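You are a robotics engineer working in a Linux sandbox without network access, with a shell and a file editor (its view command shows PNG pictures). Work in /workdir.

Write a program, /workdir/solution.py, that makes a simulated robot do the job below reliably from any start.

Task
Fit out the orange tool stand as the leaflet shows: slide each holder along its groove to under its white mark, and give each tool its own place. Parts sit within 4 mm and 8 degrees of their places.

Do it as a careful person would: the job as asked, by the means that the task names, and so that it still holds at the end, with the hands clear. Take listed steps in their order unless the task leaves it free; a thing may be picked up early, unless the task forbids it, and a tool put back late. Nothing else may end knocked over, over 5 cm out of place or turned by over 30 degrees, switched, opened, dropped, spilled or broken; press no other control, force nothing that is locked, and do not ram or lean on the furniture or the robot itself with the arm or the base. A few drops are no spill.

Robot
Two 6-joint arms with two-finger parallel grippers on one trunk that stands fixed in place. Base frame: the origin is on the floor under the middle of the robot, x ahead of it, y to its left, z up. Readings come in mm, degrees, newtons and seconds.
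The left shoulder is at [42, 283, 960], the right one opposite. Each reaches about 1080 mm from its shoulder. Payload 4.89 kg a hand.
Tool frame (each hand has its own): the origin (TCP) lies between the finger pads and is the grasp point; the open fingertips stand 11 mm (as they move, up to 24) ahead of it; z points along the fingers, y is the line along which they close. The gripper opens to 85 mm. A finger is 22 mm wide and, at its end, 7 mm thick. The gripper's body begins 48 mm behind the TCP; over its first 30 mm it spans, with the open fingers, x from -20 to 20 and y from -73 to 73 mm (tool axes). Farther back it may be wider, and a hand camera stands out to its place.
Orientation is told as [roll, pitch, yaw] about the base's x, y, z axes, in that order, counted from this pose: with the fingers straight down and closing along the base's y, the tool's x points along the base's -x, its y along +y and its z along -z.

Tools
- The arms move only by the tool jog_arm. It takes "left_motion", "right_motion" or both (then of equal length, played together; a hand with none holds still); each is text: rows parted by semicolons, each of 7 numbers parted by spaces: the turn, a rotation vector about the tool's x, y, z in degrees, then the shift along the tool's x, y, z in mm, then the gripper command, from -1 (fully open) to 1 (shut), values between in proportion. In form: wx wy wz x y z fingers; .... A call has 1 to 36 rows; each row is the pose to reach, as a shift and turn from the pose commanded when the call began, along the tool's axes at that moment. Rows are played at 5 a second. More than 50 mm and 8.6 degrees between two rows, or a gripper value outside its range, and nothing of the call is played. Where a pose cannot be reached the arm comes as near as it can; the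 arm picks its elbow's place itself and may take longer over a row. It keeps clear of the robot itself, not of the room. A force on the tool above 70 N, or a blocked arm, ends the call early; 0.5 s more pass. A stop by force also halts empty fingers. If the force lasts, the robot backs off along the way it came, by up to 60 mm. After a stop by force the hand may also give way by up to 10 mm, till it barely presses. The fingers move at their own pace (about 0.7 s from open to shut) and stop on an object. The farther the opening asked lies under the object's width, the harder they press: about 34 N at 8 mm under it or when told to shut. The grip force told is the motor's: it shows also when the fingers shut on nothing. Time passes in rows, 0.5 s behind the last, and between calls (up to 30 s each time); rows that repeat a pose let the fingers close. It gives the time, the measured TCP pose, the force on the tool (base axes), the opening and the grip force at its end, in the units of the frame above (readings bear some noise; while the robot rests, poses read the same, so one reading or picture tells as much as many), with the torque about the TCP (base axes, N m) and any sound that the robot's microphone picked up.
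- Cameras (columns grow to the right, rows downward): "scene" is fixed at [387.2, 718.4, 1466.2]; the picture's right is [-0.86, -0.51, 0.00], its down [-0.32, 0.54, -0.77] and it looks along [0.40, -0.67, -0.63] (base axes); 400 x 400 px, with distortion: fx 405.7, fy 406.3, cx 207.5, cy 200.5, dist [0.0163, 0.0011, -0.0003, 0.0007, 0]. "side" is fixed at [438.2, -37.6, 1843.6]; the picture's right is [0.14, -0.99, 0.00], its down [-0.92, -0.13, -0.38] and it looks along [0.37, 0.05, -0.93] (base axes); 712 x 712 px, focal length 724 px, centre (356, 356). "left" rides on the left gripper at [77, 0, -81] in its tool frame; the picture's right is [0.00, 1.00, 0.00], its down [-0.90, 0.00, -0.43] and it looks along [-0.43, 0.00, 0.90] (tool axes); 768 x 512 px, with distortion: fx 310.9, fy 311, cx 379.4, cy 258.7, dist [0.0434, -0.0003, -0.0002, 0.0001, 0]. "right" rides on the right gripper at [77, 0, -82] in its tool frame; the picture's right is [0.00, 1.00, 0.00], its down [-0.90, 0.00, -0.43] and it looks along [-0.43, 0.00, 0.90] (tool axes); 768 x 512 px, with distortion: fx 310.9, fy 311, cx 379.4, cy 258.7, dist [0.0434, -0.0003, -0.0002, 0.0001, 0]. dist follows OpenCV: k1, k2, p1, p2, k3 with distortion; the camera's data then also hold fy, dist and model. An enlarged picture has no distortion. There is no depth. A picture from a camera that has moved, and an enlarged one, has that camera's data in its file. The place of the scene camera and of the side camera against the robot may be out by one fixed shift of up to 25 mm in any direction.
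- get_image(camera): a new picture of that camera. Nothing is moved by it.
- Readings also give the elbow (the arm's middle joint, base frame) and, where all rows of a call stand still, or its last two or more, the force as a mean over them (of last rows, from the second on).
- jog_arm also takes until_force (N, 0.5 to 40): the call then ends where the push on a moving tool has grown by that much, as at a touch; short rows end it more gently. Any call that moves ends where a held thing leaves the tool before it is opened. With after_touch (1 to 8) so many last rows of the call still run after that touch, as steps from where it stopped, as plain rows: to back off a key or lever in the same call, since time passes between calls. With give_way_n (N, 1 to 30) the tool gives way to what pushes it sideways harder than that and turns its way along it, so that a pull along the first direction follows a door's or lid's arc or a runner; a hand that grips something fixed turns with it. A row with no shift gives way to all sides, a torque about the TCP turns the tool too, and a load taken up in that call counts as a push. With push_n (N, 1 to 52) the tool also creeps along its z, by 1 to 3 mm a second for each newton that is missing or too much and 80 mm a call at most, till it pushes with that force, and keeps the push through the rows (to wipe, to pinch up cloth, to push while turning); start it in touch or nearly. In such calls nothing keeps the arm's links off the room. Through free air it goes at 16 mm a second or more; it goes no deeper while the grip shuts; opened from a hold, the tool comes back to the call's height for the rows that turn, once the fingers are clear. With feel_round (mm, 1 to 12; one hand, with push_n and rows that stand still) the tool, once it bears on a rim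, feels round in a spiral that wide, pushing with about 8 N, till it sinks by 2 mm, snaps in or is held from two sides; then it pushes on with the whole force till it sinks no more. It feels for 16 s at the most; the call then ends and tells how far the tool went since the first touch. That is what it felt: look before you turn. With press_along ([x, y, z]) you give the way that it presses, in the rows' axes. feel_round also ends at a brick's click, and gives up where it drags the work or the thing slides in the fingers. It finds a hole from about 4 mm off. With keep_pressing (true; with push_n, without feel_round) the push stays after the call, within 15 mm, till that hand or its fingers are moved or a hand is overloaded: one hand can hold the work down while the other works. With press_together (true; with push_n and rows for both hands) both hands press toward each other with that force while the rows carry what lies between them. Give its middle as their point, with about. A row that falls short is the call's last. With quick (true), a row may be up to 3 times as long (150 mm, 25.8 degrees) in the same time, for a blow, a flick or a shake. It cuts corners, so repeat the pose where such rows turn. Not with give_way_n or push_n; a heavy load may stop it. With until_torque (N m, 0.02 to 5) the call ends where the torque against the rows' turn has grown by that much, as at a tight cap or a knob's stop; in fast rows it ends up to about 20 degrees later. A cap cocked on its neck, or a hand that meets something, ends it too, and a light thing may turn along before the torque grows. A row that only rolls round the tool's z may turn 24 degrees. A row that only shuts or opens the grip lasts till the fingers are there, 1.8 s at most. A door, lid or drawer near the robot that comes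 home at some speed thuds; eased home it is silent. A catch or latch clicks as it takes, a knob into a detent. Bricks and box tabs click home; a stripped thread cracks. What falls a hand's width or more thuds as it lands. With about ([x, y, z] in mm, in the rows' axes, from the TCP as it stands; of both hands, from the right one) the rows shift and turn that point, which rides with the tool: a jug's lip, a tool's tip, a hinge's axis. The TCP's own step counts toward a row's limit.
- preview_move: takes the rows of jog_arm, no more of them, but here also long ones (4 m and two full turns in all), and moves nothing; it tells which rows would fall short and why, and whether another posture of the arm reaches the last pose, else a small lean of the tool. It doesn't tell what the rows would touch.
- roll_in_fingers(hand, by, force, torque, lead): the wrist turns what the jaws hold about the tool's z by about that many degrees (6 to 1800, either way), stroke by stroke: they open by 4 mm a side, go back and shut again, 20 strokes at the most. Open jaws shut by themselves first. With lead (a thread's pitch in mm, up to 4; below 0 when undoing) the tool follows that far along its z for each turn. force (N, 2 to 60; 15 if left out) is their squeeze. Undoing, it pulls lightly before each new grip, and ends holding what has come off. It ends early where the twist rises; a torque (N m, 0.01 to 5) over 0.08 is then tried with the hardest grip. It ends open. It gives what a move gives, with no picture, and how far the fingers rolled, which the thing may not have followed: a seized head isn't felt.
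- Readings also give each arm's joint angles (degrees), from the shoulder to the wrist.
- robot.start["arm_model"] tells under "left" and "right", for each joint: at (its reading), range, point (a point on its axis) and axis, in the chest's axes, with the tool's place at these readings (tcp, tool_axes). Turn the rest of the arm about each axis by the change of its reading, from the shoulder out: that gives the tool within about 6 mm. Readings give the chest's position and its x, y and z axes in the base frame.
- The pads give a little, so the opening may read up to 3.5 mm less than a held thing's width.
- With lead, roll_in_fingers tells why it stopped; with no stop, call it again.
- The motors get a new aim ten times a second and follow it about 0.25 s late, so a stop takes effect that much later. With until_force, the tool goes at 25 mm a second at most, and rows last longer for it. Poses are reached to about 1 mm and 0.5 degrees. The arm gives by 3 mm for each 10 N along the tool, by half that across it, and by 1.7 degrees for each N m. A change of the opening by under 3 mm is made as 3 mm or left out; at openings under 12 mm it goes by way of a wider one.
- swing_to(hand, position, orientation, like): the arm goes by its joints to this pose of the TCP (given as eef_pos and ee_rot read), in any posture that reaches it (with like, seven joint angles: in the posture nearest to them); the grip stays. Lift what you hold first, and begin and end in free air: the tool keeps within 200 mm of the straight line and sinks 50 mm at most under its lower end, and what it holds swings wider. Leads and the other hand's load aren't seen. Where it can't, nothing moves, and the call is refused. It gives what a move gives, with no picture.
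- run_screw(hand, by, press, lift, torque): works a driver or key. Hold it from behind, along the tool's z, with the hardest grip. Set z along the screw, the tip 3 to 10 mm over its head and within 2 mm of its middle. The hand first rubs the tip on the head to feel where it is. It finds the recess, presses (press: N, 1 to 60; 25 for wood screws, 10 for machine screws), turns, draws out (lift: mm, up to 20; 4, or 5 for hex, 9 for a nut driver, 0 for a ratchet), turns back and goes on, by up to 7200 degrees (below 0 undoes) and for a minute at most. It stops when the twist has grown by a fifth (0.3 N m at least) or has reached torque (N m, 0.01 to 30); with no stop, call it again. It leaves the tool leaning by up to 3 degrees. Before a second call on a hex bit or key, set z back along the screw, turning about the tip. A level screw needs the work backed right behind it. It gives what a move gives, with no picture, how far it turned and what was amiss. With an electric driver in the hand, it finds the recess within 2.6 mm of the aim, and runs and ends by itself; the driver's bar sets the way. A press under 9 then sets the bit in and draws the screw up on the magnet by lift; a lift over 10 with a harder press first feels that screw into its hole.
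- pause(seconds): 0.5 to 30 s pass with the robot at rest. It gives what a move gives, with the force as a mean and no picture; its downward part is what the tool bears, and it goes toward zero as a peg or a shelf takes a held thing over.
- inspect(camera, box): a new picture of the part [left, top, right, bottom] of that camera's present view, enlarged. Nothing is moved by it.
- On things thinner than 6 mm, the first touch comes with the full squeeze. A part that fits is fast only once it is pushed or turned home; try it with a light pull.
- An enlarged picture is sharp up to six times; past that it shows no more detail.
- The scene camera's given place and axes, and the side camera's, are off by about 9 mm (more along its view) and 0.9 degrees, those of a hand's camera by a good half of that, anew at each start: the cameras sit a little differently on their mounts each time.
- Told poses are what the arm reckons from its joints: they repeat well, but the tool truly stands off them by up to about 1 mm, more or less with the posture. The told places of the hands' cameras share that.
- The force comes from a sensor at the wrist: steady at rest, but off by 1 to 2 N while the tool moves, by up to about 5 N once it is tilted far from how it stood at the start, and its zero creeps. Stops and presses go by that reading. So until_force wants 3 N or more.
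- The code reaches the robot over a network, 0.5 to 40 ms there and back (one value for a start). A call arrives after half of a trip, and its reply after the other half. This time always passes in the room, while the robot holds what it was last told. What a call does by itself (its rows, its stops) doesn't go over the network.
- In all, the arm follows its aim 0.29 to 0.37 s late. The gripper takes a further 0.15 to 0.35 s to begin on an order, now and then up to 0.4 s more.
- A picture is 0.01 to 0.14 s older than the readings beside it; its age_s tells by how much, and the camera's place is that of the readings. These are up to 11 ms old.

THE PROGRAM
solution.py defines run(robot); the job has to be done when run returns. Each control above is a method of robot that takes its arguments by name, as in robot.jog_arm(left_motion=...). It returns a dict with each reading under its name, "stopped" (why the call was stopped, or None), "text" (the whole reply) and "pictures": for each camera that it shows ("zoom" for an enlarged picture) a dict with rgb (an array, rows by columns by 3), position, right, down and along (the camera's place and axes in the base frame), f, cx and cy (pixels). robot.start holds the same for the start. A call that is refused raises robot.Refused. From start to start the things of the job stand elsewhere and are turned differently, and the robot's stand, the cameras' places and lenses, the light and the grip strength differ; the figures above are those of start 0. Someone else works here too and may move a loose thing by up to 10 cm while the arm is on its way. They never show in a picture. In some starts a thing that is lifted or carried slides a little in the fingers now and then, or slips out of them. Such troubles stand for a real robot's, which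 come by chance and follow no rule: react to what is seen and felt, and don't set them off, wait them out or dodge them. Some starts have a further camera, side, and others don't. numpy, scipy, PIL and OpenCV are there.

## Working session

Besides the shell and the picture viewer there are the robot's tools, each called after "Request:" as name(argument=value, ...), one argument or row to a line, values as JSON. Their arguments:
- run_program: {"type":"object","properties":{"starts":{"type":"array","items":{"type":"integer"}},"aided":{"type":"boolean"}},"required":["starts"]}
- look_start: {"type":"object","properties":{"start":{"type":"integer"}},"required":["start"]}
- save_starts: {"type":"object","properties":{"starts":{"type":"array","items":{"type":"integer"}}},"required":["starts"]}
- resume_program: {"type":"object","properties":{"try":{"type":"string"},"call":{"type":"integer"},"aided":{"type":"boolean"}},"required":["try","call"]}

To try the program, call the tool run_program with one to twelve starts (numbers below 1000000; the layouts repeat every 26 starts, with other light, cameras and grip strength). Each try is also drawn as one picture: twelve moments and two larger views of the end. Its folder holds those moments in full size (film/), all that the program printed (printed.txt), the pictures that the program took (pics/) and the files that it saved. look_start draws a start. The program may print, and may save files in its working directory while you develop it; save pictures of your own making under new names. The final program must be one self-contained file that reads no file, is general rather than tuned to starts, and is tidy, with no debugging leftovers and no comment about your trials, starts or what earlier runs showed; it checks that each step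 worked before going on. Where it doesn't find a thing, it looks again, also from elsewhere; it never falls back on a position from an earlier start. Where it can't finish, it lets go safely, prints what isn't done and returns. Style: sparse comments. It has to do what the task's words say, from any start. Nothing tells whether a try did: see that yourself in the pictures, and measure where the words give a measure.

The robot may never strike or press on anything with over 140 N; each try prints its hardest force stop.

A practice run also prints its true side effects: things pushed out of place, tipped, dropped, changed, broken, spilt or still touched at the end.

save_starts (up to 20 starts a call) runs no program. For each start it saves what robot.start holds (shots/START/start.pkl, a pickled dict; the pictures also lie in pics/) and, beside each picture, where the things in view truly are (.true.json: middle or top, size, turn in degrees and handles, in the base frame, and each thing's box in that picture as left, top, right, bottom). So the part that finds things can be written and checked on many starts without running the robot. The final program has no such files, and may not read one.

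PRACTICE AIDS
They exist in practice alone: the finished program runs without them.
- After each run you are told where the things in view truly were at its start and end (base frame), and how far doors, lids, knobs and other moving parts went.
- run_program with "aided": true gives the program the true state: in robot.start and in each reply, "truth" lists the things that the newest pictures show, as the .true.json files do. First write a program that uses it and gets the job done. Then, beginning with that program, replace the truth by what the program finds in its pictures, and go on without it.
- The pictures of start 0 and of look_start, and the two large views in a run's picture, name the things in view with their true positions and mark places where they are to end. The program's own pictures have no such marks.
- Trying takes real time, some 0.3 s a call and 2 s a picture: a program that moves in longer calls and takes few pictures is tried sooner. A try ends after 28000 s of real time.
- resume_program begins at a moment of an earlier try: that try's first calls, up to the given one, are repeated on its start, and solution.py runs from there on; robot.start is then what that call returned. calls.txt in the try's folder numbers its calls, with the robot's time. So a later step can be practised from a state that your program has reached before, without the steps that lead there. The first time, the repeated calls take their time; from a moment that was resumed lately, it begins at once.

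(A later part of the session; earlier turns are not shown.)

```bash
cd /workdir; ls src; grep -n "def " src/h_shop.py src/j_job.py; cat src/j_job.py
```

```text
a_geom.py
b_stand.py
c_arm.py
d_parts.py
e_vision.py
f_search.py
g_hand.py
h_shop.py
i_plan.py
j_job.py
src/h_shop.py:9:def past_board(eyes, points):
src/h_shop.py:20:def rolled(hold, opening):
src/h_shop.py:29:    def __init__(self, robot):
src/h_shop.py:40:    def bodies(self, *but):
src/h_shop.py:44:    def loose_parts(self):
src/h_shop.py:47:    def park(self, arm):
src/h_shop.py:51:    def roomy(self, arm, q, opening):
src/h_shop.py:54:    def over_bench(self, places, margin=20):
src/h_shop.py:57:    def go(self, arm, q, opening=None):
src/h_shop.py:66:    def vantage(self, arms, points, need, distance, used=(), along=(0.2, 0, -1), spread=(0.5, 0.5, 0), count=4000):
src/h_shop.py:96:    def view_of(self, points, used, distance=220, arms=None, along=(0.2, 0, -1), spread=(0.5, 1, 0)):
src/h_shop.py:107:    def locate_stand(self):
src/h_shop.py:131:    def choose_rests(self):
src/h_shop.py:137:    def calibrate(self, views):
src/h_shop.py:143:    def bench_points(self, spacing, centre=None, radius=np.inf):
src/h_shop.py:152:    def search(self, views, centre=None, radius=np.inf):
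src/h_shop.py:155:    def coverage(self, view, points):
src/h_shop.py:158:    def explore(self, points, need, used):
src/h_shop.py:168:    def survey(self):
src/h_shop.py:192:    def behind_board(self, views):
src/h_shop.py:197:    def fill_in(self, views):
src/h_shop.py:204:    def seek(self, part):
src/h_shop.py:228:    def examine(self, part, point, views):
src/h_shop.py:247:    def lose(self, part):
src/h_shop.py:251:    def confirm(self, view, target):
src/h_shop.py:278:    def sight_load(self, arm, view):
src/h_shop.py:286:        def fit(spreads, slip=np.eye(4)):
src/h_shop.py:289:        def merit(trial):
src/h_shop.py:301:    def sight_board(self, view, near):
src/h_shop.py:307:    def sight_holder(self, view, holder, near):
src/h_shop.py:312:        def fit(offset):
src/j_job.py:8:    def __init__(self, part, support, place, way):
src/j_job.py:13:    def goal(self):
src/j_job.py:17:    def path(self):
src/j_job.py:21:    def amiss(self):
src/j_job.py:25:    def off(self, mm, degrees):
src/j_job.py:29:    def carried(self, shop):
src/j_job.py:34:    def options(self, shop):
src/j_job.py:38:    def blindness(self, cameras):
src/j_job.py:42:    def sight(self, shop, arm):
src/j_job.py:49:    def error(self):
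src/j_job.py:53:    def correction(self):
src/j_job.py:62:    def __init__(self, part, board, side, tongue_width, flank, held_for=np.inf):
src/j_job.py:71:    def entered(self, depth):
src/j_job.py:74:    def carried(self, shop):
src/j_job.py:80:    def sight_support(self, shop, view):
src/j_job.py:83:    def deliver(self, shop, arm):
src/j_job.py:101:    def held_depth(self, shop, arm):
src/j_job.py:109:    def progress(self, arm, tool):
src/j_job.py:112:    def runs_true(self, shop, arm):
src/j_job.py:119:    def find(self, shop, view):
src/j_job.py:125:    def correction(self):
src/j_job.py:137:    def __init__(self, part, holder, place, way):
src/j_job.py:141:    def sight_support(self, shop, view):
src/j_job.py:145:    def find(self, shop, view):
src/j_job.py:148:        def best(*starts):
src/j_job.py:166:    def __init__(self, part, holder, place, depth):
src/j_job.py:171:    def amiss(self):
src/j_job.py:174:    def deliver(self, shop, arm):
src/j_job.py:194:    def __init__(self, part, peg, bore, middle, let_go):
src/j_job.py:195:        def at(x, drop=0):
src/j_job.py:203:    def deliver(self, shop, arm):
src/j_job.py:212:    def correction(self):
src/j_job.py:219:def leaflet(parts, board):
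src/j_job.py:221:    def in_rack(rack, names, level, depths):
src/j_job.py:239:    def __init__(self, robot):
src/j_job.py:246:    def steps(self):
src/j_job.py:249:    def arrange(self, panel):
src/j_job.py:262:    def turn_of(self, step):
src/j_job.py:273:    def take(self, pick):
src/j_job.py:286:    def grasp(self, pick):
src/j_job.py:304:    def let_go(self, arm, back=CLEAR):
src/j_job.py:310:    def seats(self, arm, spots):
src/j_job.py:318:    def free_spot(self, arm, swept=np.zeros((0, 4))):
src/j_job.py:352:    def set_down(self, arm, spot):
src/j_job.py:364:    def hand_over(self, giver, places):
src/j_job.py:381:    def move_aside(self, part, swept, depth=0):
src/j_job.py:390:    def nudge(self, part, depth=0):
src/j_job.py:424:    def fetch(self, step):
src/j_job.py:455:    def bring(self, arm, step):
src/j_job.py:466:    def push(self, part, points, way, opening):
src/j_job.py:499:    def faces(self, arm, step):
src/j_job.py:507:    def check(self, step, anew=False):
src/j_job.py:526:    def settle(self, step):
src/j_job.py:544:    def do(self, step):
src/j_job.py:561:    def lower(self, arm):
src/j_job.py:568:    def recover(self, trouble):
src/j_job.py:585:    def work(self, step):
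src/j_job.py:598:    def fit_out(self):
src/j_job.py:621:def run(robot):


# ---------------------------------------------------------------- the steps of the leaflet

class Step:
    """A part, its support, its place in the support's frame and the poses in that frame that lead there."""

    def __init__(self, part, support, place, way):
        self.part, self.support, self.place, self.way = part, support, place, np.array(way)
        self.tried, self.trouble = [], None

    @property
    def goal(self):
        return self.support.T @ self.place

    @property
    def path(self):
        return self.support.T @ self.way

    @property
    def amiss(self):
        """Whether the part stands near its place but is to be set anew."""
        return False

    def off(self, mm, degrees):
        """Whether the part is off its place by more than that. Pictures show its height least well."""
        return norm(self.error() * (1, 1, 0.6)) > mm or self.part.off(self.goal)[1] > degrees

    def carried(self, shop):
        bodies = shop.bodies(self.part)
        gap = gaps(moved(self.path, self.part.model.balls), bodies).min(axis=0)
        return np.where([body is self.support for body in bodies], FAR, gap)

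    def options(self, shop):
        return [Options(shop, arm, self.part, self.path, CLEAR, self.carried(shop), blindness=self.blindness)
                for arm in shop.arms]

    def blindness(self, cameras):
        """A cost for cameras that look at the work from behind the board's face."""
        return np.clip(apply(inv(self.support.T), cameras[:, :3, 3])[:, 0] / 4 + 2, 0, 10)

    def sight(self, shop, arm):
        """Looks at the load and its support. Returns the tool's pose as a function of the part's on the support."""
        view = arm.look()
        shop.sight_load(arm, view)
        support, hand = self.sight_support(shop, view), inv(arm.hold)
        return lambda local: support @ local @ hand

    def error(self):
        """How far the part's middle is from its place, in the support's axes."""
        return apply(inv(self.support.T), self.part.middle) - apply(self.place, self.part.shape.middle)

    def correction(self):
        """Points at which to push the part, the way to push it and the fingers' opening, if it needs that."""
        return None


class Hang(Step):
    """A holder enters its groove at one end of the board, tipped back a little, which gives it the most play.
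    If it can only be held for so far, it is pushed for the rest."""

    def __init__(self, part, board, side, tongue_width, flank, held_for=np.inf):
        mark, self.groove = MARKS[part.name]
        self.side, self.flank, self.mouth = side, flank, side * (BOARD_END + tongue_width / 2)
        self.length = abs(self.mouth - mark)
        self.depth = min(held_for, self.length)
        way = [shift(-35, 0, 20) @ self.entered(-10), self.entered(-10)]
        way += [self.entered(d) for d in np.linspace(0, self.depth, int(self.depth / 40) + 2)]
        super().__init__(part, board, hung(part.name, mark), way)

    def entered(self, depth):
        return shift(-0.9, self.mouth - self.side * depth, self.groove + 1.3) @ turn(EY, 3) @ shift(0, 0, -NECK)

    def carried(self, shop):
        """Loose parts that could not be lifted from under the holder's place count as in its way."""
        bodies, below = shop.bodies(self.part), np.array([shift(0, 0, -z) @ self.goal for z in (20, 40, 60)])
        gap = gaps(moved(below, self.part.model.balls), bodies).min(axis=0)
        return np.minimum(super().carried(shop), np.where([body in shop.loose_parts() for body in bodies], gap, FAR))

    def sight_support(self, shop, view):
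        return shop.sight_board(view, self.part.middle)

    def deliver(self, shop, arm):
        along = -self.side * self.support.T[:3, 1]
        arm.line(self.sight(shop, arm)(self.entered(-10)), 8, until_force=6)
        for x, z in (0, 0), (0, 0), (0, 3), (0, -3), (-2, 0):
            tool = self.sight(shop, arm)
            arm.reach(tool(shift(x, 0, z) @ self.entered(-4)))
            arm.feel(along)
            if self.progress(arm, tool) > 12 and self.runs_true(shop, arm):
                tool, depth = self.sight(shop, arm), self.held_depth(shop, arm)
                for _ in range(4):
                    if abs(depth - self.progress(arm, tool)) > 1:
                        arm.line(shift((depth - self.progress(arm, tool)) * along) @ arm.aim, 5, until_force=12)
                if self.progress(arm, tool) > 30:
                    return
            arm.line(shift((-10 - self.progress(arm, tool)) * along) @ arm.aim, 5)
        arm.line(tool(self.way[0]))
        raise Trouble(f"the {self.part.name} does not enter its groove")

    def held_depth(self, shop, arm):
        """How far the hand goes with the holder: as far as it is free to."""
        depths = np.linspace(self.depth, self.length, 9)
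        paths = self.support.T @ [[self.entered(d) for d in row] for row in np.linspace(self.depth, depths, 6)]
        rating = Rating(shop, arm, self.part, paths @ inv(arm.hold), arm.opening, arm.opening + SPARE, CLEAR)
        free = (rating.cost < rating.cost[0] + 2) & ~rating.blocked.any(axis=1) & (rating.q[0, :, 4] * arm.q[4] > 0)
        return depths[free].max(initial=self.depth)

    def progress(self, arm, tool):
        return -self.side * (arm.T[:3, 3] - tool(self.entered(0))[:3, 3]) @ self.support.T[:3, 1]

    def runs_true(self, shop, arm):
        """Whether the held holder lies level and in line with its groove."""
        self.sight(shop, arm)
        local = inv(self.support.T) @ self.part.T
        x, _, z = apply(local, (0, 0, NECK))
        return abs(x + 1) < 4.5 and abs(z - self.groove - 1) < 6 and abs(local[2, 1]) < 0.15

    def find(self, shop, view):
        for step in map(shop.step_of.get, self.part.contents):
            if step.strays:
                step.find(shop, view)
        return shop.sight_holder(view, self.part, self.part.middle) is not None

    def correction(self):
        miss, spring = self.error()[1], 3.0 if self.part.contents else 0.0
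        if abs(miss) > max(1.8, 0.85 * spring):
            points = [(x, self.flank[0] * np.sign(miss), self.flank[1]) for x in (-20, -38)]
            return points, -(miss + spring * np.sign(miss)) * self.support.T[:3, 1], 0


class Stow(Step):
    """A part goes on a holder. strays are other poses that it may have there."""

    strays = ()

    def __init__(self, part, holder, place, way):
        super().__init__(part, holder, place, way)
        holder.tenants.append(part)

    def sight_support(self, shop, view):
        T = shop.sight_holder(view, self.support, self.part.middle)
        return shop.sight_board(view, self.part.middle) @ inv(shop.board.T) @ self.support.T if T is None else T

    def find(self, shop, view):
        support = self.sight_support(shop, view)

        def best(*starts):
            others = shop.bodies(self.part)
            fits = [Fit([view], self.part.shape, support @ start, self.freedom, others) for start in starts]
            return max(fits, key=lambda fit: fit.agreement)

        fit = best(inv(self.support.T) @ self.part.T, self.place)
        if fit.agreement < 0.55 and self.strays:
            fit = max(fit, best(*self.strays), key=lambda fit: fit.agreement)
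        if fit.agreement > 0.4 and fit.seen > 25:
            self.part.T = self.support.T @ inv(support) @ fit.T
            return True


class Lower(Stow):
    """A part goes straight down into its holder, by so far, until it is felt to stand."""

    freedom = freedoms((1, 1, 1.5), (0.7, 0.7, 0.4))

    def __init__(self, part, holder, place, depth):
        self.depth = depth
        super().__init__(part, holder, place, [shift(0, 0, z) @ place for z in np.linspace(depth + 14, 0, 4)])

    @property
    def amiss(self):
        return self.off(3.3, 7) and not self.off(self.depth, 25)

    def deliver(self, shop, arm):
        for along, across in (0, 0), (-4.5, 0), (4.5, 0), (0, 2), (-8, 0), (8, 0), (0, -2):
            tool = self.sight(shop, arm)
            ray = unit(-apply(inv(self.support.T) @ tool(self.way[0]), CAMERA[:3, 3])[:2] + self.place[:2, 3])
            x, y = along * ray + across * ray[::-1] * (1, -1)
            arm.reach(tool(shift(x, y, self.depth + 6) @ self.place))
            if arm.line(tool(shift(x, y, self.depth - 8) @ self.place), 1.5, until_force=3):
                arm.line(tool(shift(0, 0, 4) @ self.place), 5, until_force=5)
                free = arm.line(tool(shift(0, 0, -6) @ self.place), 1, until_force=3)
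                if not free and (arm.T[:3, 3] - tool(self.place)[:3, 3])[2] < 4:
                    return
            arm.line(tool(self.way[0]), 15)
        raise Trouble(f"the {self.part.name} does not go in")


class Loop(Stow):
    """A ring goes over a peg. If it has to be let go early, it is pushed for the rest."""

    freedom = freedoms((1, 2.5, 2.5), (2.5, 0.7, 0.7))

    def __init__(self, part, peg, bore, middle, let_go):
        def at(x, drop=0):
            return shift(x, 0, PEG_HEIGHT - drop) @ turn(EY, -90)

        way = [at(-95), at(-67), at(let_go), at(let_go, bore - 6)]
        super().__init__(part, peg, at(middle, bore - 7), way)
        self.strays = [at(x, bore - 7) @ turn(EX, skew)
                       for x in np.arange(middle, -56, -7) for skew in range(-30, 31, 15)]

    def deliver(self, shop, arm):
        tool = self.sight(shop, arm)
        arm.reach(tool(self.way[0]))
        for local in self.way[1:-1]:
            if not arm.line(tool(local), 4, until_force=4):
                arm.line(tool(self.way[0]))
                raise Trouble(f"the {self.part.name} catches on its peg")
        arm.line(tool(self.way[-1]), 2, until_force=3)

    def correction(self):
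        miss = self.error()[0]
        if miss < -2:
            front = -self.support.T[:3, 0] * self.part.shape.high[2] + 10 * EZ
            return [front @ self.part.T[:3, :3]], -miss * self.support.T[:3, 0], 40


def leaflet(parts, board):
    """The leaflet's panels, each with its steps."""
    def in_rack(rack, names, level, depths):
        return [Lower(parts[name], parts[rack], shift(HOLE_DEPTH, y, level), depth)
< truncated lines 324-429 >
...ign(arm.q[4]) * np.array([1, -1])
        for drop, bend, lanes, rest in itertools.product((3, 25), bends, ([self.lanes], []), rests):
            spots = self.board.T @ twists(self.rng.uniform((0, 0, -180, *low, 0), (0, 0, 180, 120, 500, 0), (count, 6)))
            spots = spots @ rest @ model.symmetries[self.rng.integers(len(model.symmetries), size=count)]
            tools = spots @ inv(arm.hold)
            spots = spots[(tools[:, 2, 2] < 0.1) & ~np.isnan(joints(arm.hand, tools, bend)[:, 0])][:3000]
            balls = moved(spots, model.balls[::1 + len(model.balls) // 40] + (0, 0, 0, 25))
            room = gaps(balls, self.bodies(part, self.fixed["bench"]) + lanes).min(axis=1) + 25
            free = norm(apply(spots, [part.shape.middle]) - swept[:, :3]) - swept[:, 3] - part.shape.radius
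            room = np.minimum(room, free.min(axis=1, initial=200) + 5)
            tools, rise = self.seats(arm, spots)
            keep = np.flatnonzero((room > 10) & (rise < drop))[:800]
            rating = Rating(self, arm, part, lifts(tools[keep]), arm.opening, arm.opening + SPARE, CLEAR, bends=[bend])
            cost = rating.cost + 3 * (1 - room[keep] / 55) ** 2 + 20 * rating.blocked.any(axis=1) + rise[keep] / 3
            best = []
            for i in np.argsort(cost + self.rng.uniform(0, 1, len(cost)))[:24]:
                if cost[i] < 20:
                    with self.turn_of(step):
                        onward = direct_pick(self, part, spots[keep[i]], places)
                    best.append((onward is None, cost[i] + (onward.cost if onward else 0), i))
            if best:
                useless, _, i = min(best)
                return spots[keep[i]], rating.q[0, i], not useless

    def set_down(self, arm, spot):
        if spot is None:
            raise Trouble(f"there is no room to put the {arm.load.name} down")
        part, (T, above, _) = arm.load, spot
        self.go(arm, above)
        self.sight_load(arm, arm.look())
        seat = self.seats(arm, T[None])[0][0]
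        arm.line(shift(0, 0, 7) @ seat, 5, until_force=5)
        arm.line(shift(0, 0, -2) @ seat, 0.6, until_force=3)
        self.let_go(arm)
        part.T = T

    def hand_over(self, giver, places):
        """Passes the load to the other hand, and back if need be. Returns the arm that holds it as its place needs."""
        for _ in range(3):
            q, pick, suits = handover(self, giver, places)
            self.go(giver, q)
            self.sight_load(giver, giver.look())
            pick.arm.asked = pick.ready
            pick.arm.travel(pick.start, self.bodies())
            self.grasp(pick)
            self.let_go(giver, APART)
            self.park(giver)
            giver = pick.arm
            self.sight_load(giver, giver.look())
            if suits:
                break
        return giver

    def move_aside(self, part, swept, depth=0):
        pick = any_pick(self, part, self.step_of[part].tried)
        if pick is None or (pick.blockers and depth > 1):
            return self.nudge(part, depth + 1)
        if pick.blockers:
            return self.move_aside(pick.blockers[0], np.vstack([swept, pick.swept]), depth + 1)
        self.take(pick)
        self.set_down(pick.arm, self.free_spot(pick.arm, swept))

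    def nudge(self, part, depth=0):
        """Pushes a part that cannot be taken toward where it can, with the fingers or else with a long tool."""
        ways, costs = landings(self, part)
        plans = [stroke(self, arm, part, ways, costs) for arm in self.arms if len(ways)]
        if len(ways) and not any(plans):
            picks = {arm: list(rakes(self, arm, part)) for arm in self.arms}
            plans = [stroke(self, arm, part, ways, costs, picks[arm]) for arm in self.arms if picks[arm]]
        plan = cheapest(plans)
        if plan is None:
            raise Stuck(f"the {part.name} is out of reach")
        arm, rake = plan.arm, plan.rake
        if plan.blockers and depth < 2:
            return self.move_aside(plan.blockers[0], arm.balls(plan.q, WIDE_OPEN).reshape(-1, 4), depth + 1)
        if rake:
            self.take(rake)
            self.sight_load(arm, arm.look())
            rake.hold = arm.hold
            plan = stroke(self, arm, part, ways, costs, [rake]) or plan
        self.go(arm, plan.q[0], None if rake else 0)
        start, end, away = plan.tools[[1, 4, -1]]
        if rake:
            self.sight_load(arm, arm.look())
            tip = rake.part.shape.low[2] * EZ
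            start, end, away = plan.tools[[1, 4, -1]] @ shift(apply(rake.hold, tip) - apply(arm.hold, tip))
        if not arm.line(start, 4, until_force=4):
            arm.line(shift(0, 0, 3) @ arm.aim)
        arm.line(shift(end[:3, 3] - start[:3, 3]) @ arm.aim, 3, until_force=7)
        arm.line(shift(-6 * unit(plan.way)) @ arm.aim)
        arm.line(shift(away[:3, 3] - end[:3, 3]) @ arm.aim, 15)
        part.T = shift(plan.way) @ part.T
        if rake:
            self.set_down(arm, self.free_spot(arm))
        self.lose(part)

    def fetch(self, step):
        """Takes the step's part in a way that suits its place, after moving it or what is in the way if need be."""
        choosy = True
        for _ in range(8):
            for part in self.parts.values():
                if part.T is None and (part is step.part or part.last_seen is not None):
                    self.seek(part)
            places = step.options(self)
            best = cheapest(place.pick() for place in places)
            if best is None:
                break
            direct = best if step.amiss else direct_pick(self, step.part, step.part.T, places, step.tried)
            if direct and choosy and direct.cost > best.cost + 9 + 6 * len(direct.blockers):
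                direct = None
            pick = direct or pick_by_hole(self, step.part, step.tried) or any_pick(self, step.part, step.tried)
            if pick is None:
                self.nudge(step.part)
                continue
            hindered = pick if direct or pick.blockers else best
            if hindered.blockers:
                self.move_aside(hindered.blockers[0], hindered.swept)
                continue
            self.take(pick)
            if direct:
                return pick.arm
            spot, choosy = self.free_spot(pick.arm), False
            if spot is None or not spot[-1]:
                return self.hand_over(pick.arm, places)
            self.set_down(pick.arm, spot)
        raise Stuck(f"there is no way to take the {step.part.name} to its place")

    def bring(self, arm, step):
        """Carries the load to the start of its way."""
        hands = step.part.model.symmetries @ inv(arm.hold)
        rating = Rating(self, arm, step.part, step.path[:, None] @ hands, arm.opening, arm.opening + SPARE, CLEAR,
                        step.carried(self))
        i = np.argmin(rating.cost)
        if rating.cost[i] == np.inf or rating.blocked[i].any():
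            raise Trouble(f"the {step.part.name} is held the wrong way")
        arm.hold = inv(hands[i])
        self.go(arm, rating.q[0, i])

    def push(self, part, points, way, opening):
        """Pushes a hung part along a way with the fingertips, at the first point they get at, or clears the room."""
        along, length = unit(way), norm(way)
        turns = np.array([swing(EZ, along) @ turn(EZ, spin) @ turn(EY, tilt)
                          for spin in range(0, 360, 10) for tilt in range(-100, 101, 10)])
        edge = 11 * np.clip(3 * turns[:, :3, 0] @ along, -1, 1)[:, None] * EX + fingertip(opening) * EZ
        turns[:, :3, 3] = apply(part.T, points[0]) - 25 * along - np.einsum("nij,nj->ni", turns[:, :3, :3], edge)
        for _ in range(8):
            balls = moved(inv(part.T) @ turns, gripper(opening))
            gap = part.shape.distance(balls[..., :3]) - balls[..., 3]
            turns[:, :3, 3] += gap.min(axis=1)[:, None] * along
        turns = turns[(gap[:, :FINGER_BALLS].min(axis=1) < 0.2) & (gap[:, FINGER_BALLS:].min(axis=1) > 2)]
        tools = np.array([shift(d * along) @ turns for d in np.linspace(-12, length, int(length / 40) + 2)])
        tools = np.concatenate([tools[:1] @ shift(0, 0, -CLEAR), tools])
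        slant, choices = 1 - turns[:, :3, 2] @ along, []
        for arm in self.arms:
            rating = Rating(self, arm, part, tools, opening, opening, CLEAR)
            cost = rating.cost + 0.5 * arm.parked + (2 * slant + 20 * turns[:, 2, 1] ** 2 if opening else slant ** 2)
            choices.append((cost.min(), arm, rating, np.argmin(cost)))
        cost, arm, rating, i = min(choices, key=lambda choice: choice[0])
        if cost == np.inf:
            return points[1:] and self.push(part, points[1:], way, opening)
        if rating.blockers(i):
            return self.move_aside(rating.blockers(i)[0], arm.balls(rating.q[:, i], opening).reshape(-1, 4))
        self.go(arm, rating.q[0, i], opening)
        self.touched = True
        arm.reach(tools[1, i])
        arm.line(shift((length + 12) * along) @ arm.aim, 4, until_force=12)
        gone = np.clip((arm.T[:3, 3] - turns[i, :3, 3]) @ along, 0, None)
        part.move(shift(gone * along) @ part.T)
        arm.line(shift(-6 * along) @ arm.aim)
        arm.line(arm.aim @ shift(0, 0, -CLEAR), 15)

    def faces(self, arm, step):
        """Whether the camera has a near view of the part, and one from the front unless it is far off its place."""
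        camera = arm.T @ CAMERA
        x, y, z = apply(inv(camera), step.part.middle)
        sideways = abs(unit(step.part.middle - camera[:3, 3]) @ self.board.T[:3, 1])
        framed = z < 280 and abs(x) < 0.6 * z and -0.55 * z < y < 0.3 * z
        return framed and (sideways < 0.55 or abs(step.error()[1]) > 10)

    def check(self, step, anew=False):
        """Finds the part near where it was left on the stand, from more sides if need be."""
        part, views = step.part, []
        arm = next((arm for arm in self.arms if self.faces(arm, step)), None)
        for _ in range(3):
            if views or anew or arm is None:
                front = (1, 0, -0.9), (0, 0.2, 0.3)
                _, arm, q = self.vantage(self.arms, part.middle[None], np.ones(1), 190, views, *front)
                if arm is None:
                    break
                self.go(arm, q, WIDE_OPEN)
            if arm.asked < WIDE_OPEN and self.roomy(arm, arm.q, WIDE_OPEN):
                arm.grip(WIDE_OPEN)
            views.append(arm.look())
            if step.find(self, views[-1]):
                return
        self.lose(part)
        raise Trouble(f"the {part.name} is not on the stand")

    def settle(self, step):
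        """Checks a part on the stand and pushes it to its place if it is short of it. Tools that rattle in a rack
        make it wander, so a filled rack is steadied by a touch first."""
        self.check(step)
        for _ in range(4):
            if step.correction() is not None and step.part.contents and "rack" in step.part.name:
                self.push(step.part, [(step.part.shape.low[0], 0, step.flank[1])], 2 * self.board.T[:3, 0], 0)
                self.check(step)
            if step.correction() is not None:
                self.push(step.part, *step.correction())
                self.check(step)
        if step.amiss or step.off(4, 8):
            self.check(step, anew=True)
        if step.amiss or step.off(4, 8):
            step.part.placed = not step.amiss
            distance, degrees = step.part.off(step.goal)
            raise Trouble(f"the {step.part.name} is {distance:.0f} mm and {degrees:.0f} degrees off its place")

    def do(self, step):
        part = step.part
        if not part.placed:
            if step.trouble and isinstance(step, Stow):
                self.settle(self.step_of[step.support])
            arm = self.fetch(step)
            step.tried.append(arm.pick)
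            self.bring(arm, step)
            try:
                step.deliver(self, arm)
            except Dropped:
                part.T, arm.load = arm.T @ arm.hold, None
            if arm.load:
                self.let_go(arm)
            part.placed = self.touched = True
        self.settle(step)

    def lower(self, arm):
        """Takes the load straight down until it touches or the arm has no more room."""
        tools = np.array([shift(0, 0, -z) @ arm.T for z in range(0, 400, 5)])
        q = joints(arm.hand, tools, np.sign(arm.q[4]))
        free = ~np.isnan(q[:, 0]) & (gaps(arm.balls(q, arm.opening + SPARE), self.bodies(arm.load)).min(axis=1) > 2)
        arm.line(tools[max(np.argmin(np.r_[free, False]) - 1, 0)], 5, until_force=6)

    def recover(self, trouble):
        """Frees the hands after a trouble."""
        for arm in self.arms:
            for attempt in range(5):
                try:
                    if arm.load and not isinstance(trouble, Dropped) and attempt < 4:
                        self.set_down(arm, self.free_spot(arm))
                    elif arm.load and not isinstance(trouble, Dropped):
                        self.lower(arm)
                        arm.grip(arm.opening + SPARE)
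                except Trouble as further:
                    trouble = further
            if arm.load:
                part, arm.load = arm.load, None
                part.T = arm.T @ arm.hold
                self.lose(part)

    def work(self, step):
        """Tries a step until it is done or patience is used up."""
        patience = 6
        while patience > 0 and (step.support is self.board or step.support.placed):
            try:
                self.do(step)
                step.trouble = None
                return
            except Trouble as trouble:
                step.trouble, patience = trouble, patience - trouble.weight
                self.recover(trouble)
        step.trouble = step.trouble or f"the {step.support.name} is not up"

    def fit_out(self):
        """Does the steps in their order, then goes over them until all is seen to hold without a touch."""
        self.survey()
        for holders, tenants in zip(self.panels[::2], self.panels[1::2]):
            if len(tenants) == 3:
                self.arrange(tenants)
            for step in 3 * (holders + tenants):
                if step.trouble or not step.part.placed:
                    self.work(step)
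        for _ in range(3):
            self.touched = False
            racks = [step for step in self.steps[::-1] if "rack" in step.part.name and step.part.placed]
            for step in self.steps + racks:
                self.work(step)
            if not self.touched:
                break
        for arm in self.arms:
            self.park(arm)
        for step in self.steps:
            if step.trouble:
                print(f"Not done: the {step.part.name}, because {step.trouble}.")


def run(robot):
    try:
        Fitter(robot).fit_out()
    except Trouble as trouble:
        print(f"The stand is not fitted out, because {trouble}.")
```

```bash
cd /workdir; cat src/h_shop.py; sed -n 1,60p src/g_hand.py
```

```text
# ---------------------------------------------------------------- looking

SLIPS = twists(np.array([*itertools.product([0], (-12, 0, 12), [0], (-6, 0, 6), [0], (-3, 4, 11)),
                         *itertools.product((-8, 0, 8), [0], (-8, 0, 8), [0], [0], [0])], float))


def past_board(eyes, points):
    """Which lines of sight the board or its posts hide, all in the stand's frame."""
    eyes, hidden = eyes.astype(np.float32), False
    pace = 1 / np.moveaxis(points.astype(np.float32) - eyes + 1e-3, -1, 0)
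    for limits in [((0, 18), (-BOARD_END - 8, BOARD_END + 8), (-20, BOARD_TOP + 8))] + [
            ((18, 44), (y - 18, y + 18), (-20, BOARD_TOP)) for y in (-POST, POST)]:
        a, b = ([(pair[side] - eyes[..., k]) * pace[k] for k, pair in enumerate(limits)] for side in (0, 1))
        hidden |= np.minimum(a, b).max(axis=0, initial=0) < np.maximum(a, b).min(axis=0, initial=1)
    return hidden


def rolled(hold, opening):
    """The hold of a six-sided handle, on its corners or on its flats as the opening tells."""
    roll = np.degrees(np.arctan2(hold[1, 1], hold[1, 0])) + 30 * (opening > 23)
    return hold @ turn(EZ, roll % 60 - 30)


class Workshop:
    """What is known of the bench, and how to learn more by looking."""

    def __init__(self, robot):
        self.rng = np.random.default_rng(1)
        self.left, self.right = self.arms = [Arm(robot, hand, self.rng) for hand in HANDS]
        self.left.other, self.right.other = self.right, self.left
        self.fixed = {name: Body(name, shape) for name, shape in furniture().items()}
        self.board = self.fixed["board"]
        self.screens = [self.fixed[name] for name in ("board", "posts", "block", "clamp post", "shelf")]
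        self.parts = {name: Part(name, model) for kind, model in models().items()
                      for name in (("inner peg", "outer peg") if kind == "peg" else (kind,))}
        self.unexplored = Body("unexplored bench", plain(box((-282, 411), (-451, 960), (0, 115))))

    def bodies(self, *but):
        everything = [*self.fixed.values(), *self.parts.values(), self.unexplored]
        return [body for body in everything if body.T is not None and body not in but]

    def loose_parts(self):
        return [part for part in self.parts.values() if part.T is not None and not part.placed]

    def park(self, arm):
        if not arm.parked:
            arm.travel(arm.rest, self.bodies())

    def roomy(self, arm, q, opening):
        return gaps(arm.balls(q[None], opening), self.bodies()).min() > 7

    def over_bench(self, places, margin=20):
        return np.all(apply(inv(self.board.T), places)[:, :2] > BENCH_LOW + margin, axis=1)

    def go(self, arm, q, opening=None):
        """Parks the other arm and travels to q; a load stays over the bench. Empty fingers take on the opening."""
        self.park(arm.other)
        if opening is not None and (opening < arm.asked or self.roomy(arm, arm.q, opening)):
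            arm.asked = opening
        arm.travel(q, self.bodies(arm.load), self.over_bench if arm.load else None)
        if opening is not None and arm.asked != opening:
            arm.grip(opening)

    def vantage(self, arms, points, need, distance, used=(), along=(0.2, 0, -1), spread=(0.5, 0.5, 0), count=4000):
        """The gain, arm and joint angles from which a camera sees the most of the points, from a new side."""
        rng = self.rng
        target = points[rng.choice(len(points), count, p=need / need.sum())]
        along = unit(rng.normal(along, spread, (count, 3))) @ self.board.T[:3, :3].T
        right = unit(np.cross(rng.normal(size=(count, 3)), along))
        eyes = target - along * distance * rng.uniform(0.85, 1.3, (count, 1))
        cameras = np.tile(np.eye(4), (count, 1, 1))
        cameras[:, :3] = np.stack([right, np.cross(along, right), along, eyes], axis=-1)
        cameras = cameras @ turn(EX, -12)
        options = []
        for arm in arms:
            q = joints(arm.hand, cameras @ inv(CAMERA))
            index = np.flatnonzero(~np.isnan(q[:, 0]))[:3000]
            local = apply(inv(cameras[index]), points)
            x, y = local[..., 0] / local[..., 2], local[..., 1] / local[..., 2]
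            seen = (local[..., 2] > 0) & (np.abs(x) < 1.0) & (y > -0.68) & (y < 0.15)
            seen &= ~past_board(apply(inv(self.board.T), eyes[index])[:, None], apply(inv(self.board.T), points))
            gain = (seen * worth(eyes[index, None] - points, distance)) @ need
            gain *= np.exp(-norm((q[index] - arm.q) * STRIDE) / 3000) * (1 - 0.5 * strain(q[index]))
            for view in used:
                gain *= np.clip(norm(eyes[index] - view.T[:3, 3]) / (0.5 * distance), 0.1, 1)
            options += [(g, arm, q[i]) for g, i in zip(gain, index) if g > 0]
        options.sort(key=lambda option: -option[0])
        for gain, arm, q in options[:300]:
            balls = arm.balls(q[None], WIDE_OPEN)
            if min(gaps(balls, self.bodies()).min(), arm.own_gap(balls, arm.other.rest)[0]) > 18:
                return gain, arm, q
        return 0, None, None

    def view_of(self, points, used, distance=220, arms=None, along=(0.2, 0, -1), spread=(0.5, 1, 0)):
        """A picture of the points from a new side, in a list that is empty if there is no such side."""
        points = np.atleast_2d(points)
        for scale in 1, 1.5, 2.2:
            _, arm, q = self.vantage(arms or self.arms, points, np.ones(len(points)), scale * distance, used, along,
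                                     scale * np.array(spread), 40000 // len(points))
            if arm:
                self.go(arm, q, WIDE_OPEN)
                return [arm.look()]
        return []

    def locate_stand(self):
        """Looks round from where the hands start, then has each of them look at the stand's face."""
        pictures = self.left.robot.start["pictures"]
        fixed = [fixed_view(picture) for name, picture in pictures.items() if name not in HANDS]
        homes, views = [shift(arm.T[:3, 3]) for arm in self.arms], []
        for yaw, pitch in (0, -35), (-40, -35), (40, -35), (-70, -20), (0, -15):
            for arm, home in zip(self.arms, homes):
                q = joints(arm.hand, home @ turn(EZ, yaw) @ turn(EY, pitch) @ FINGERS_DOWN)
                if arm.own_gap(arm.balls(q, WIDE_OPEN), arm.other.q)[0] > 0:
                    arm.travel(q[0], [])
                    views.append(arm.look())
            self.board.T = find_stand(fixed + views, self.rng)
            if self.board.T is not None and self.calibrate(views):
                break
        else:
            raise Trouble("the orange stand is not to be seen")
        self.unexplored.T = self.board.T
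        self.choose_rests()
        face = apply(self.board.T, [(-10, y, z) for y in (-BOARD_END, 0, BOARD_END) for z in (0, BOARD_TOP)])
        for arm in self.arms:
            views += self.view_of(face, (), 400, [arm], (1, 0, -0.8), (0, 0.5, 0.1))
        self.calibrate(views)
        return views

    def choose_rests(self):
        for arm in self.arms:
            places = [shift(400, y * arm.side, z) for y in (560, 480, 400) for z in (1170, 1260)]
            rests = joints(arm.hand, places @ FINGERS_DOWN)
            arm.rest = rests[np.argmax(gaps(arm.balls(rests, WIDE_OPEN) + (0, 0, 0, 25), self.bodies()).min(axis=1))]

    def calibrate(self, views):
        found = calibrate(views, self.board, self.fixed["feet"].shape, [arm.mount for arm in self.arms])
        for body in self.fixed.values():
            body.T = self.board.T
        return found

    def bench_points(self, spacing, centre=None, radius=np.inf):
        """Where parts are laid out, and after the survey also where they may have strayed to."""
        limits = zip(BENCH_LOW, BENCH_HIGH + STRAY * (self.unexplored.T is None))
        x, y = np.meshgrid(*(np.arange(low + 10, high, spacing) for low, high in limits))
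        points = np.c_[x.ravel(), y.ravel(), np.zeros(x.size)]
        room = np.minimum(*(self.fixed[name].shape.distance(points + 15 * EZ) for name in ("board", "shelf")))
        points = apply(self.board.T, points[room > 5])
        return points if centre is None else points[norm((points - centre)[:, :2]) < radius]

    def search(self, views, centre=None, radius=np.inf):
        return Search(views, self.bench_points(4.5, centre, radius), self.bench_points(20), self.screens, self.rng)

    def coverage(self, view, points):
        return worth(view.T[:3, 3] - points, 300) * view.shows(points + 15 * EZ, self.screens[:2])

    def explore(self, points, need, used):
        """Takes a picture of the points that need it most, and lessens their need."""
        gain, arm, q = self.vantage(self.arms, points + 15 * EZ, need, 300, used)
        if gain < 0.004 * len(points):
            return []
        self.go(arm, q, WIDE_OPEN)
        view = arm.look()
        need *= 1 - 0.6 * self.coverage(view, points)
        return [view]

    def survey(self):
        """Finds the stand, then the parts."""
        views = self.locate_stand()
        points = self.bench_points(35)
        x, y = apply(inv(self.board.T), points)[:, :2].T
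        need, close = np.where((x < 0) | (y > 0), 1.0, 0.5), []
        for _ in range(10):
            close += self.explore(points, need, close)
        views += close
        self.calibrate(views)
        for looks in self.behind_board, self.fill_in, self.fill_in, self.fill_in, None:
            search = self.search(views)
            for part in self.parts.values():
                if part.T is None:
                    find = search.find(part.model, self.bodies(self.unexplored))
                    if find.score < 0.45:
                        fallen = search.find(part.model, self.bodies(self.unexplored), fallen=True)
                        find = fallen if fallen.sure and fallen.score > find.score else find
                    part.T = find.T if find.score > LIKELY else None
            if looks is None or all(part.T is not None for part in self.parts.values()):
                break
            looks(views)
        self.unexplored.T = None

    def behind_board(self, views):
        """Adds pictures along the back of the board."""
        for y in 165, -165, 165, -165, 0:
            views += self.view_of(apply(self.board.T, (34, y, 40)), views, 260)

    def fill_in(self, views):
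        """Adds pictures of what the others show least."""
        points = self.bench_points(35)
        need = np.exp(-3 * sum(self.coverage(view, points) for view in views))
        for _ in range(2):
            views += self.explore(points, need, views)

    def seek(self, part):
        """Looks for a part that is not where it was: first near there, then all over the bench."""
        views, finds, decoys = [], [], []
        for centre, radius, looks in [(part.last_seen, 190, 3)] * (part.last_seen is not None) + [(None, np.inf, 10)]:
            points = self.bench_points(30, centre, radius)
            need = np.ones(len(points))
            for k in range(looks if len(points) else 0):
                views += self.explore(points, need, views)
                if k == 4:
                    self.behind_board(views)
                search = self.search(views, centre, radius)
                hint = search.find(part.model, self.bodies() + decoys, fallen=True)
                if hint.score < LIKELY and k in (1, 2, 5, 9):
                    hint = search.find(part.model, self.bodies() + decoys, fallen=True, heaped=True)
                if hint.score > LIKELY - 0.04:
                    finds.append(self.examine(part, apply(hint.T, part.shape.middle), views))
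                    if finds[-1].sure:
                        return
                    decoys += [Body("decoy", part.shape, hint.T)] * (centre is None or k > 0)
        part.last_seen = None
        if likeliest(finds).score < LIKELY:
            raise Stuck(f"the {part.name} is not to be found")
        part.T = likeliest(finds).T

    def examine(self, part, point, views):
        """Looks from three sides at where a part may have fallen, and at the loose parts it may have knocked."""
        close = []
        for _ in range(3):
            close += self.view_of(point, close)
        search = self.search(views[-1:] + close, point, 100)
        views += close
        stale = {other: search.judge(other.model, other.T, self.bodies(other)) for other in self.loose_parts()
                 if norm(other.middle - point) < 90}
        stale = {other: find for other, find in stale.items() if not find.sure}
        found = search.find(part.model, self.bodies(*stale), True, True)
        if found.sure:
            part.T, part.examined = found.T, True
            for other in stale:
                find = search.find(other.model, self.bodies(other), True, True)
                if find.score > max(LIKELY, stale[other].score):
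                    other.T = find.T
        return found

    def lose(self, part):
        for lost in [part, *part.contents]:
            lost.last_seen, lost.T, lost.placed = lost.middle, None, False

    def confirm(self, view, target):
        """Brings the loose parts in a view up to date. Raises Moved if the target or another one has been moved."""
        changed = []
        for part in self.loose_parts():
            others, T, tilt = self.bodies(part), part.T, 0.5 if part.model.steady(part.T) else 3
            if part is not target and norm(part.middle - view.T[:3, 3]) > 330:
                continue
            freedom = freedoms((tilt, tilt, 3), (3, 3, 0.4))
            fit = Fit([view], part.shape, T, freedom, others)
            if part is not target and (fit.seen < 40 or fit.agreement > 0.35):
                continue
            search = self.search([view], part.middle, 125)
            here, elsewhere = search.judge(part.model, fit.T, others), search.find(part.model, others)
            likelier = elsewhere.score > max(1.2 * here.score, LIKELY)
            rival = Fit([view], part.shape, elsewhere.T, freedom, others) if likelier else fit
            if rival.agreement > max(fit.agreement + 0.05, 0.5):
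                part.T = rival.T
            elif part is target and fit.agreement < (0.3 if part.examined else 0.5):
                self.lose(part)
                raise Moved(f"the {part.name} is gone")
            elif part is target:
                part.T = fit.T
            if max(part.off(T)) > 6:
                changed.append(part.name)
        if changed:
            raise Moved(f"the {changed[0]} has moved")

    def sight_load(self, arm, view):
        """Measures how the load sits in the fingers."""
        part = arm.load
        if "tool" in part.name:
            arm.hold = rolled(arm.hold, arm.opening)
        pads = apply(inv(arm.hold), (fingertip(arm.opening) - 12) * EZ)
        freedom, others = freedoms((1.5, 6, 1.5), (4, 0.7, 4), arm.T), self.bodies(part)

        def fit(spreads, slip=np.eye(4)):
            return Fit([view], part.shape, arm.T @ slip @ arm.hold, freedom, others, spreads + (0.5, 0.3), pads)

        def merit(trial):
            return trial.agreement - 0.004 * sum(apart(trial.T @ shift(pads), arm.T @ arm.hold @ shift(pads)))

        best = max(fit((0.8,)), fit((2.5, 1)), key=merit)
        if merit(best) < 0.68:
            best = max(best, *(fit((1.8, 0.8), slip) for slip in SLIPS), key=merit)
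        if best.agreement > 0.25:
            arm.hold = inv(arm.T) @ best.T
        elif arm.pick.width < THIN:
            raise Dropped(f"the {part.name} is not in the fingers")
        part.T = arm.T @ arm.hold

    def sight_board(self, view, near):
        """The board's pose as this picture shows it, the truest near a point."""
        fit = Fit([view], self.board.shape, self.board.T, freedoms((0.1, 0.1, 0.15), (1, 1, 1)),
                  self.bodies(self.board), (1.5, 0.7, 0.4), apply(inv(self.board.T), near))
        return fit.T if fit.agreement > 0.4 else self.board.T

    def sight_holder(self, view, holder, near):
        """The pose of a hung holder as this picture shows it, or None. What is on the holder moves with it."""
        board, others = self.sight_board(view, near), self.bodies(holder, *holder.contents)
        y = (inv(self.board.T) @ holder.T)[1, 3]

        def fit(offset):
            contents = [Body(part.name, part.shape, shift(offset * board[:3, 1]) @ part.T) for part in holder.contents]
            return Fit([view], holder.shape, board @ hung(holder.name, y + offset),
                       freedoms((0.15, 0.4, 0.2), (0.3, 3, 0.3), board), others + contents, (2.5, 1, 0.5))

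        best = fit(0)
        if best.agreement < 0.65 and best.seen > 30:
            best = max([best, *map(fit, range(-48, 49, 8))], key=lambda trial: trial.agreement + 0.05 * (trial is best))
        if best.agreement < 0.45 or best.seen < 30:
            return None
        holder.move(self.board.T @ hung(holder.name, (inv(board) @ best.T)[1, 3]))
        return best.T


# ---------------------------------------------------------------- moving

class Trouble(Exception):
    """A step did not go as planned. weight is what that takes from the patience with the step."""
    weight = 1


class Dropped(Trouble):
    weight = 0.6


class Missed(Trouble):
    pass


class Moved(Trouble):
    weight = 0.4


class Stuck(Trouble):
    weight = 3


STRIDE = np.array([14, 14, 9, 5, 5, 3.0])


class Arm:
    """One arm: its readings, the pose it was last told, its camera and what it holds."""

    def __init__(self, robot, hand, rng):
        self.robot, self.hand, self.rng = robot, hand, rng
        self.mount, self.asked = np.eye(4), WIDE_OPEN
        self.other = self.load = self.hold = self.pick = None
        self.read(robot.start)
        self.aim = self.T
        self.side, self.rest = FLIP[hand][1, 1], self.q

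    def read(self, reply):
        rot, place, self.opening, force, angles = (reply[f"{self.hand}_{key}"] for key in
                                                   ("ee_rot", "eef_pos", "opening", "contact_force", "joint angles"))
        self.T = pose(Rotation.from_euler("xyz", rot, degrees=True).as_matrix(), place) @ FINGERS_DOWN
        self.force, self.q = np.array(force, float), np.delete(np.array(angles, float), 2)

    @property
    def parked(self):
        return np.abs(self.q - self.rest).max() < 3

    def look(self):
        """An undistorted picture of the camera's whole view."""
        rows, columns = self.robot.start["pictures"][self.hand]["rgb"].shape[:2]
        reply = self.robot.inspect(camera=self.hand, box=[0, 0, columns, rows])
        balls = [arm.balls(arm.q[None], arm.opening)[0] for arm in (self, self.other)]
        return View(reply["pictures"]["zoom"], self.T, self.mount, np.vstack([balls[0][:-3], balls[1]]))

    def play(self, poses, **options):
        """Takes the tool through the poses. Returns False if it was stopped on the way."""
        while poses:
            back, rows = inv(self.aim), []
```

```bash
cd /workdir; sed -n 219,318p src/j_job.py; grep -n "class Part" -A45 src/d_parts.py
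```

```text
def leaflet(parts, board):
    """The leaflet's panels, each with its steps."""
    def in_rack(rack, names, level, depths):
        return [Lower(parts[name], parts[rack], shift(HOLE_DEPTH, y, level), depth)
                for name, y, depth in zip(names, (-HOLE_PITCH, 0, HOLE_PITCH), depths)]

    return [[Hang(parts["pocket"], board, -1, 50, (31, 16))],
            [Lower(parts["cork block"], parts["pocket"], shift(-22.8, 0, 37.6), 28)],
            [Hang(parts["walnut rack"], board, 1, 70, (56, 14), 55)],
            in_rack("walnut rack", ("gold centre", "black centre", "silver centre"), 27.7 - 40, (40, 40, 40)),
            [Hang(parts["beech rack"], board, 1, 70, (56, 11), 55)],
            in_rack("beech rack", ("blue tool", "green tool", "red tool"), 21.7, (85, 75, 60)),
            [Hang(parts[peg], board, -1, 34, (6.5, PEG_HEIGHT)) for peg in ("inner peg", "outer peg")],
            [Loop(parts["tape"], parts["outer peg"], 25, -18.2, -18.2),
             Loop(parts["disc"], parts["inner peg"], 13, -12.2, -42)]]


# ---------------------------------------------------------------- the job

class Fitter(Workshop):
    def __init__(self, robot):
        super().__init__(robot)
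        self.panels = leaflet(self.parts, self.board)
        self.step_of, self.touched = {step.part: step for step in self.steps}, False
        self.lanes = Body("lanes", plain(box((-95, 70), (-325, 325), (0, 300)), box((0, 400), (-260, 260), (0, 300))))

    @property
    def steps(self):
        return sum(self.panels, [])

    def arrange(self, panel):
        """Fills a rack from its other end if the hands get at it much better that way."""
        costs = []
        for _ in range(2):
            panel.reverse()
            costs.append(0)
            for step in panel:
                with self.turn_of(step):
                    costs[-1] += min(np.min(step.part.model.lifting_costs + place.cost) for place in step.options(self))
        if costs[0] + 3 < costs[1]:
            panel.reverse()

    @contextlib.contextmanager
    def turn_of(self, step):
        """Plans as if the steps before this one were done."""
        earlier = [(s, s.part.T) for s in self.steps[:self.steps.index(step)] if not s.part.placed]
        for s, _ in earlier:
            s.part.T, s.part.placed = s.goal, True
        try:
            yield
        finally:
            for s, T in earlier:
                s.part.T, s.part.placed = T, False

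    def take(self, pick):
        arm = pick.arm
        try:
            self.go(arm, pick.start, WIDE_OPEN if self.roomy(arm, pick.start, WIDE_OPEN) else pick.ready)
            self.confirm(arm.look(), pick.part)
            self.grasp(pick)
        except Trouble as trouble:
            if not isinstance(trouble, Moved):
                self.step_of[pick.part].tried.append(pick)
            if isinstance(trouble, Missed):
                self.lose(pick.part)
            raise

    def grasp(self, pick):
        arm, part = pick.arm, pick.part
        grasp, arm.asked, part.examined = part.T @ pick.hand, pick.ready, False
        if not arm.line(grasp @ shift(pick.back)):
            raise Trouble(f"the hand does not get to the {part.name}")
        arm.reach(grasp @ shift(0.7 * pick.back))
        arm.line(grasp, 5, until_force=6)
        if apart(arm.T, grasp)[0] < 3.5:
            arm.grip(pick.width - 11)
            if pick.width - 6 < arm.opening < pick.width + 4:
                arm.load, arm.hold, arm.pick = part, pick.hold, pick
                for away in pick.away:
                    arm.line(grasp @ away, 12)
                return
            arm.grip(pick.ready)
        arm.line(grasp @ shift(pick.back), 15)
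        raise Missed(f"the fingers missed the {part.name}")

    def let_go(self, arm, back=CLEAR):
        part, arm.load = arm.load, None
        part.T = arm.T @ arm.hold
        arm.grip(arm.opening + SPARE)
        arm.line(arm.aim @ shift(0, 0, -back), back / 3)

    def seats(self, arm, spots):
        """The tool's poses that set the load down at the spots, and how far they are raised for the fingers' sake."""
        tools = spots @ inv(arm.hold)
        fingers = moved(tools, np.vstack([gripper(arm.opening), gripper(arm.opening + SPARE)]))
        rise = np.maximum(3 - gaps(fingers, [self.fixed["bench"]])[:, 0], 0)
        tools[:, 2, 3] += rise
        return tools, rise

    def free_spot(self, arm, swept=np.zeros((0, 4))):
216:class Part(Body):
217-    def __init__(self, name, model):
218-        super().__init__(name, model.shape)
219-        self.model, self.last_seen, self.tenants = model, None, []
220-        self.placed = self.examined = False
221-
222-    @property
223-    def contents(self):
224-        return [part for part in self.tenants if part.placed]
225-
226-    def move(self, T):
227-        for part in self.contents:
228-            part.T = T @ inv(self.T) @ part.T
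229-        self.T = T
230-
231-    @property
232-    def middle(self):
233-        return apply(self.T, self.shape.middle)
234-
235-    @property
236-    def tippy(self):
237-        return "centre" in self.name and self.T[2, 2] > 0.9
238-
239-    def off(self, T):
240-        """How far it is from a pose, in mm and degrees, whichever way round it may be."""
241-        degrees = min(apart(self.T @ S, T)[1] for S in self.model.symmetries)
242-        if len(self.model.symmetries) >= 6:
243-            degrees = min(angle(self.T[:3, :3] @ S[:3, 2], T[:3, 2]) for S in self.model.symmetries)
244-        return norm(self.middle - apply(T, self.shape.middle)), degrees
```

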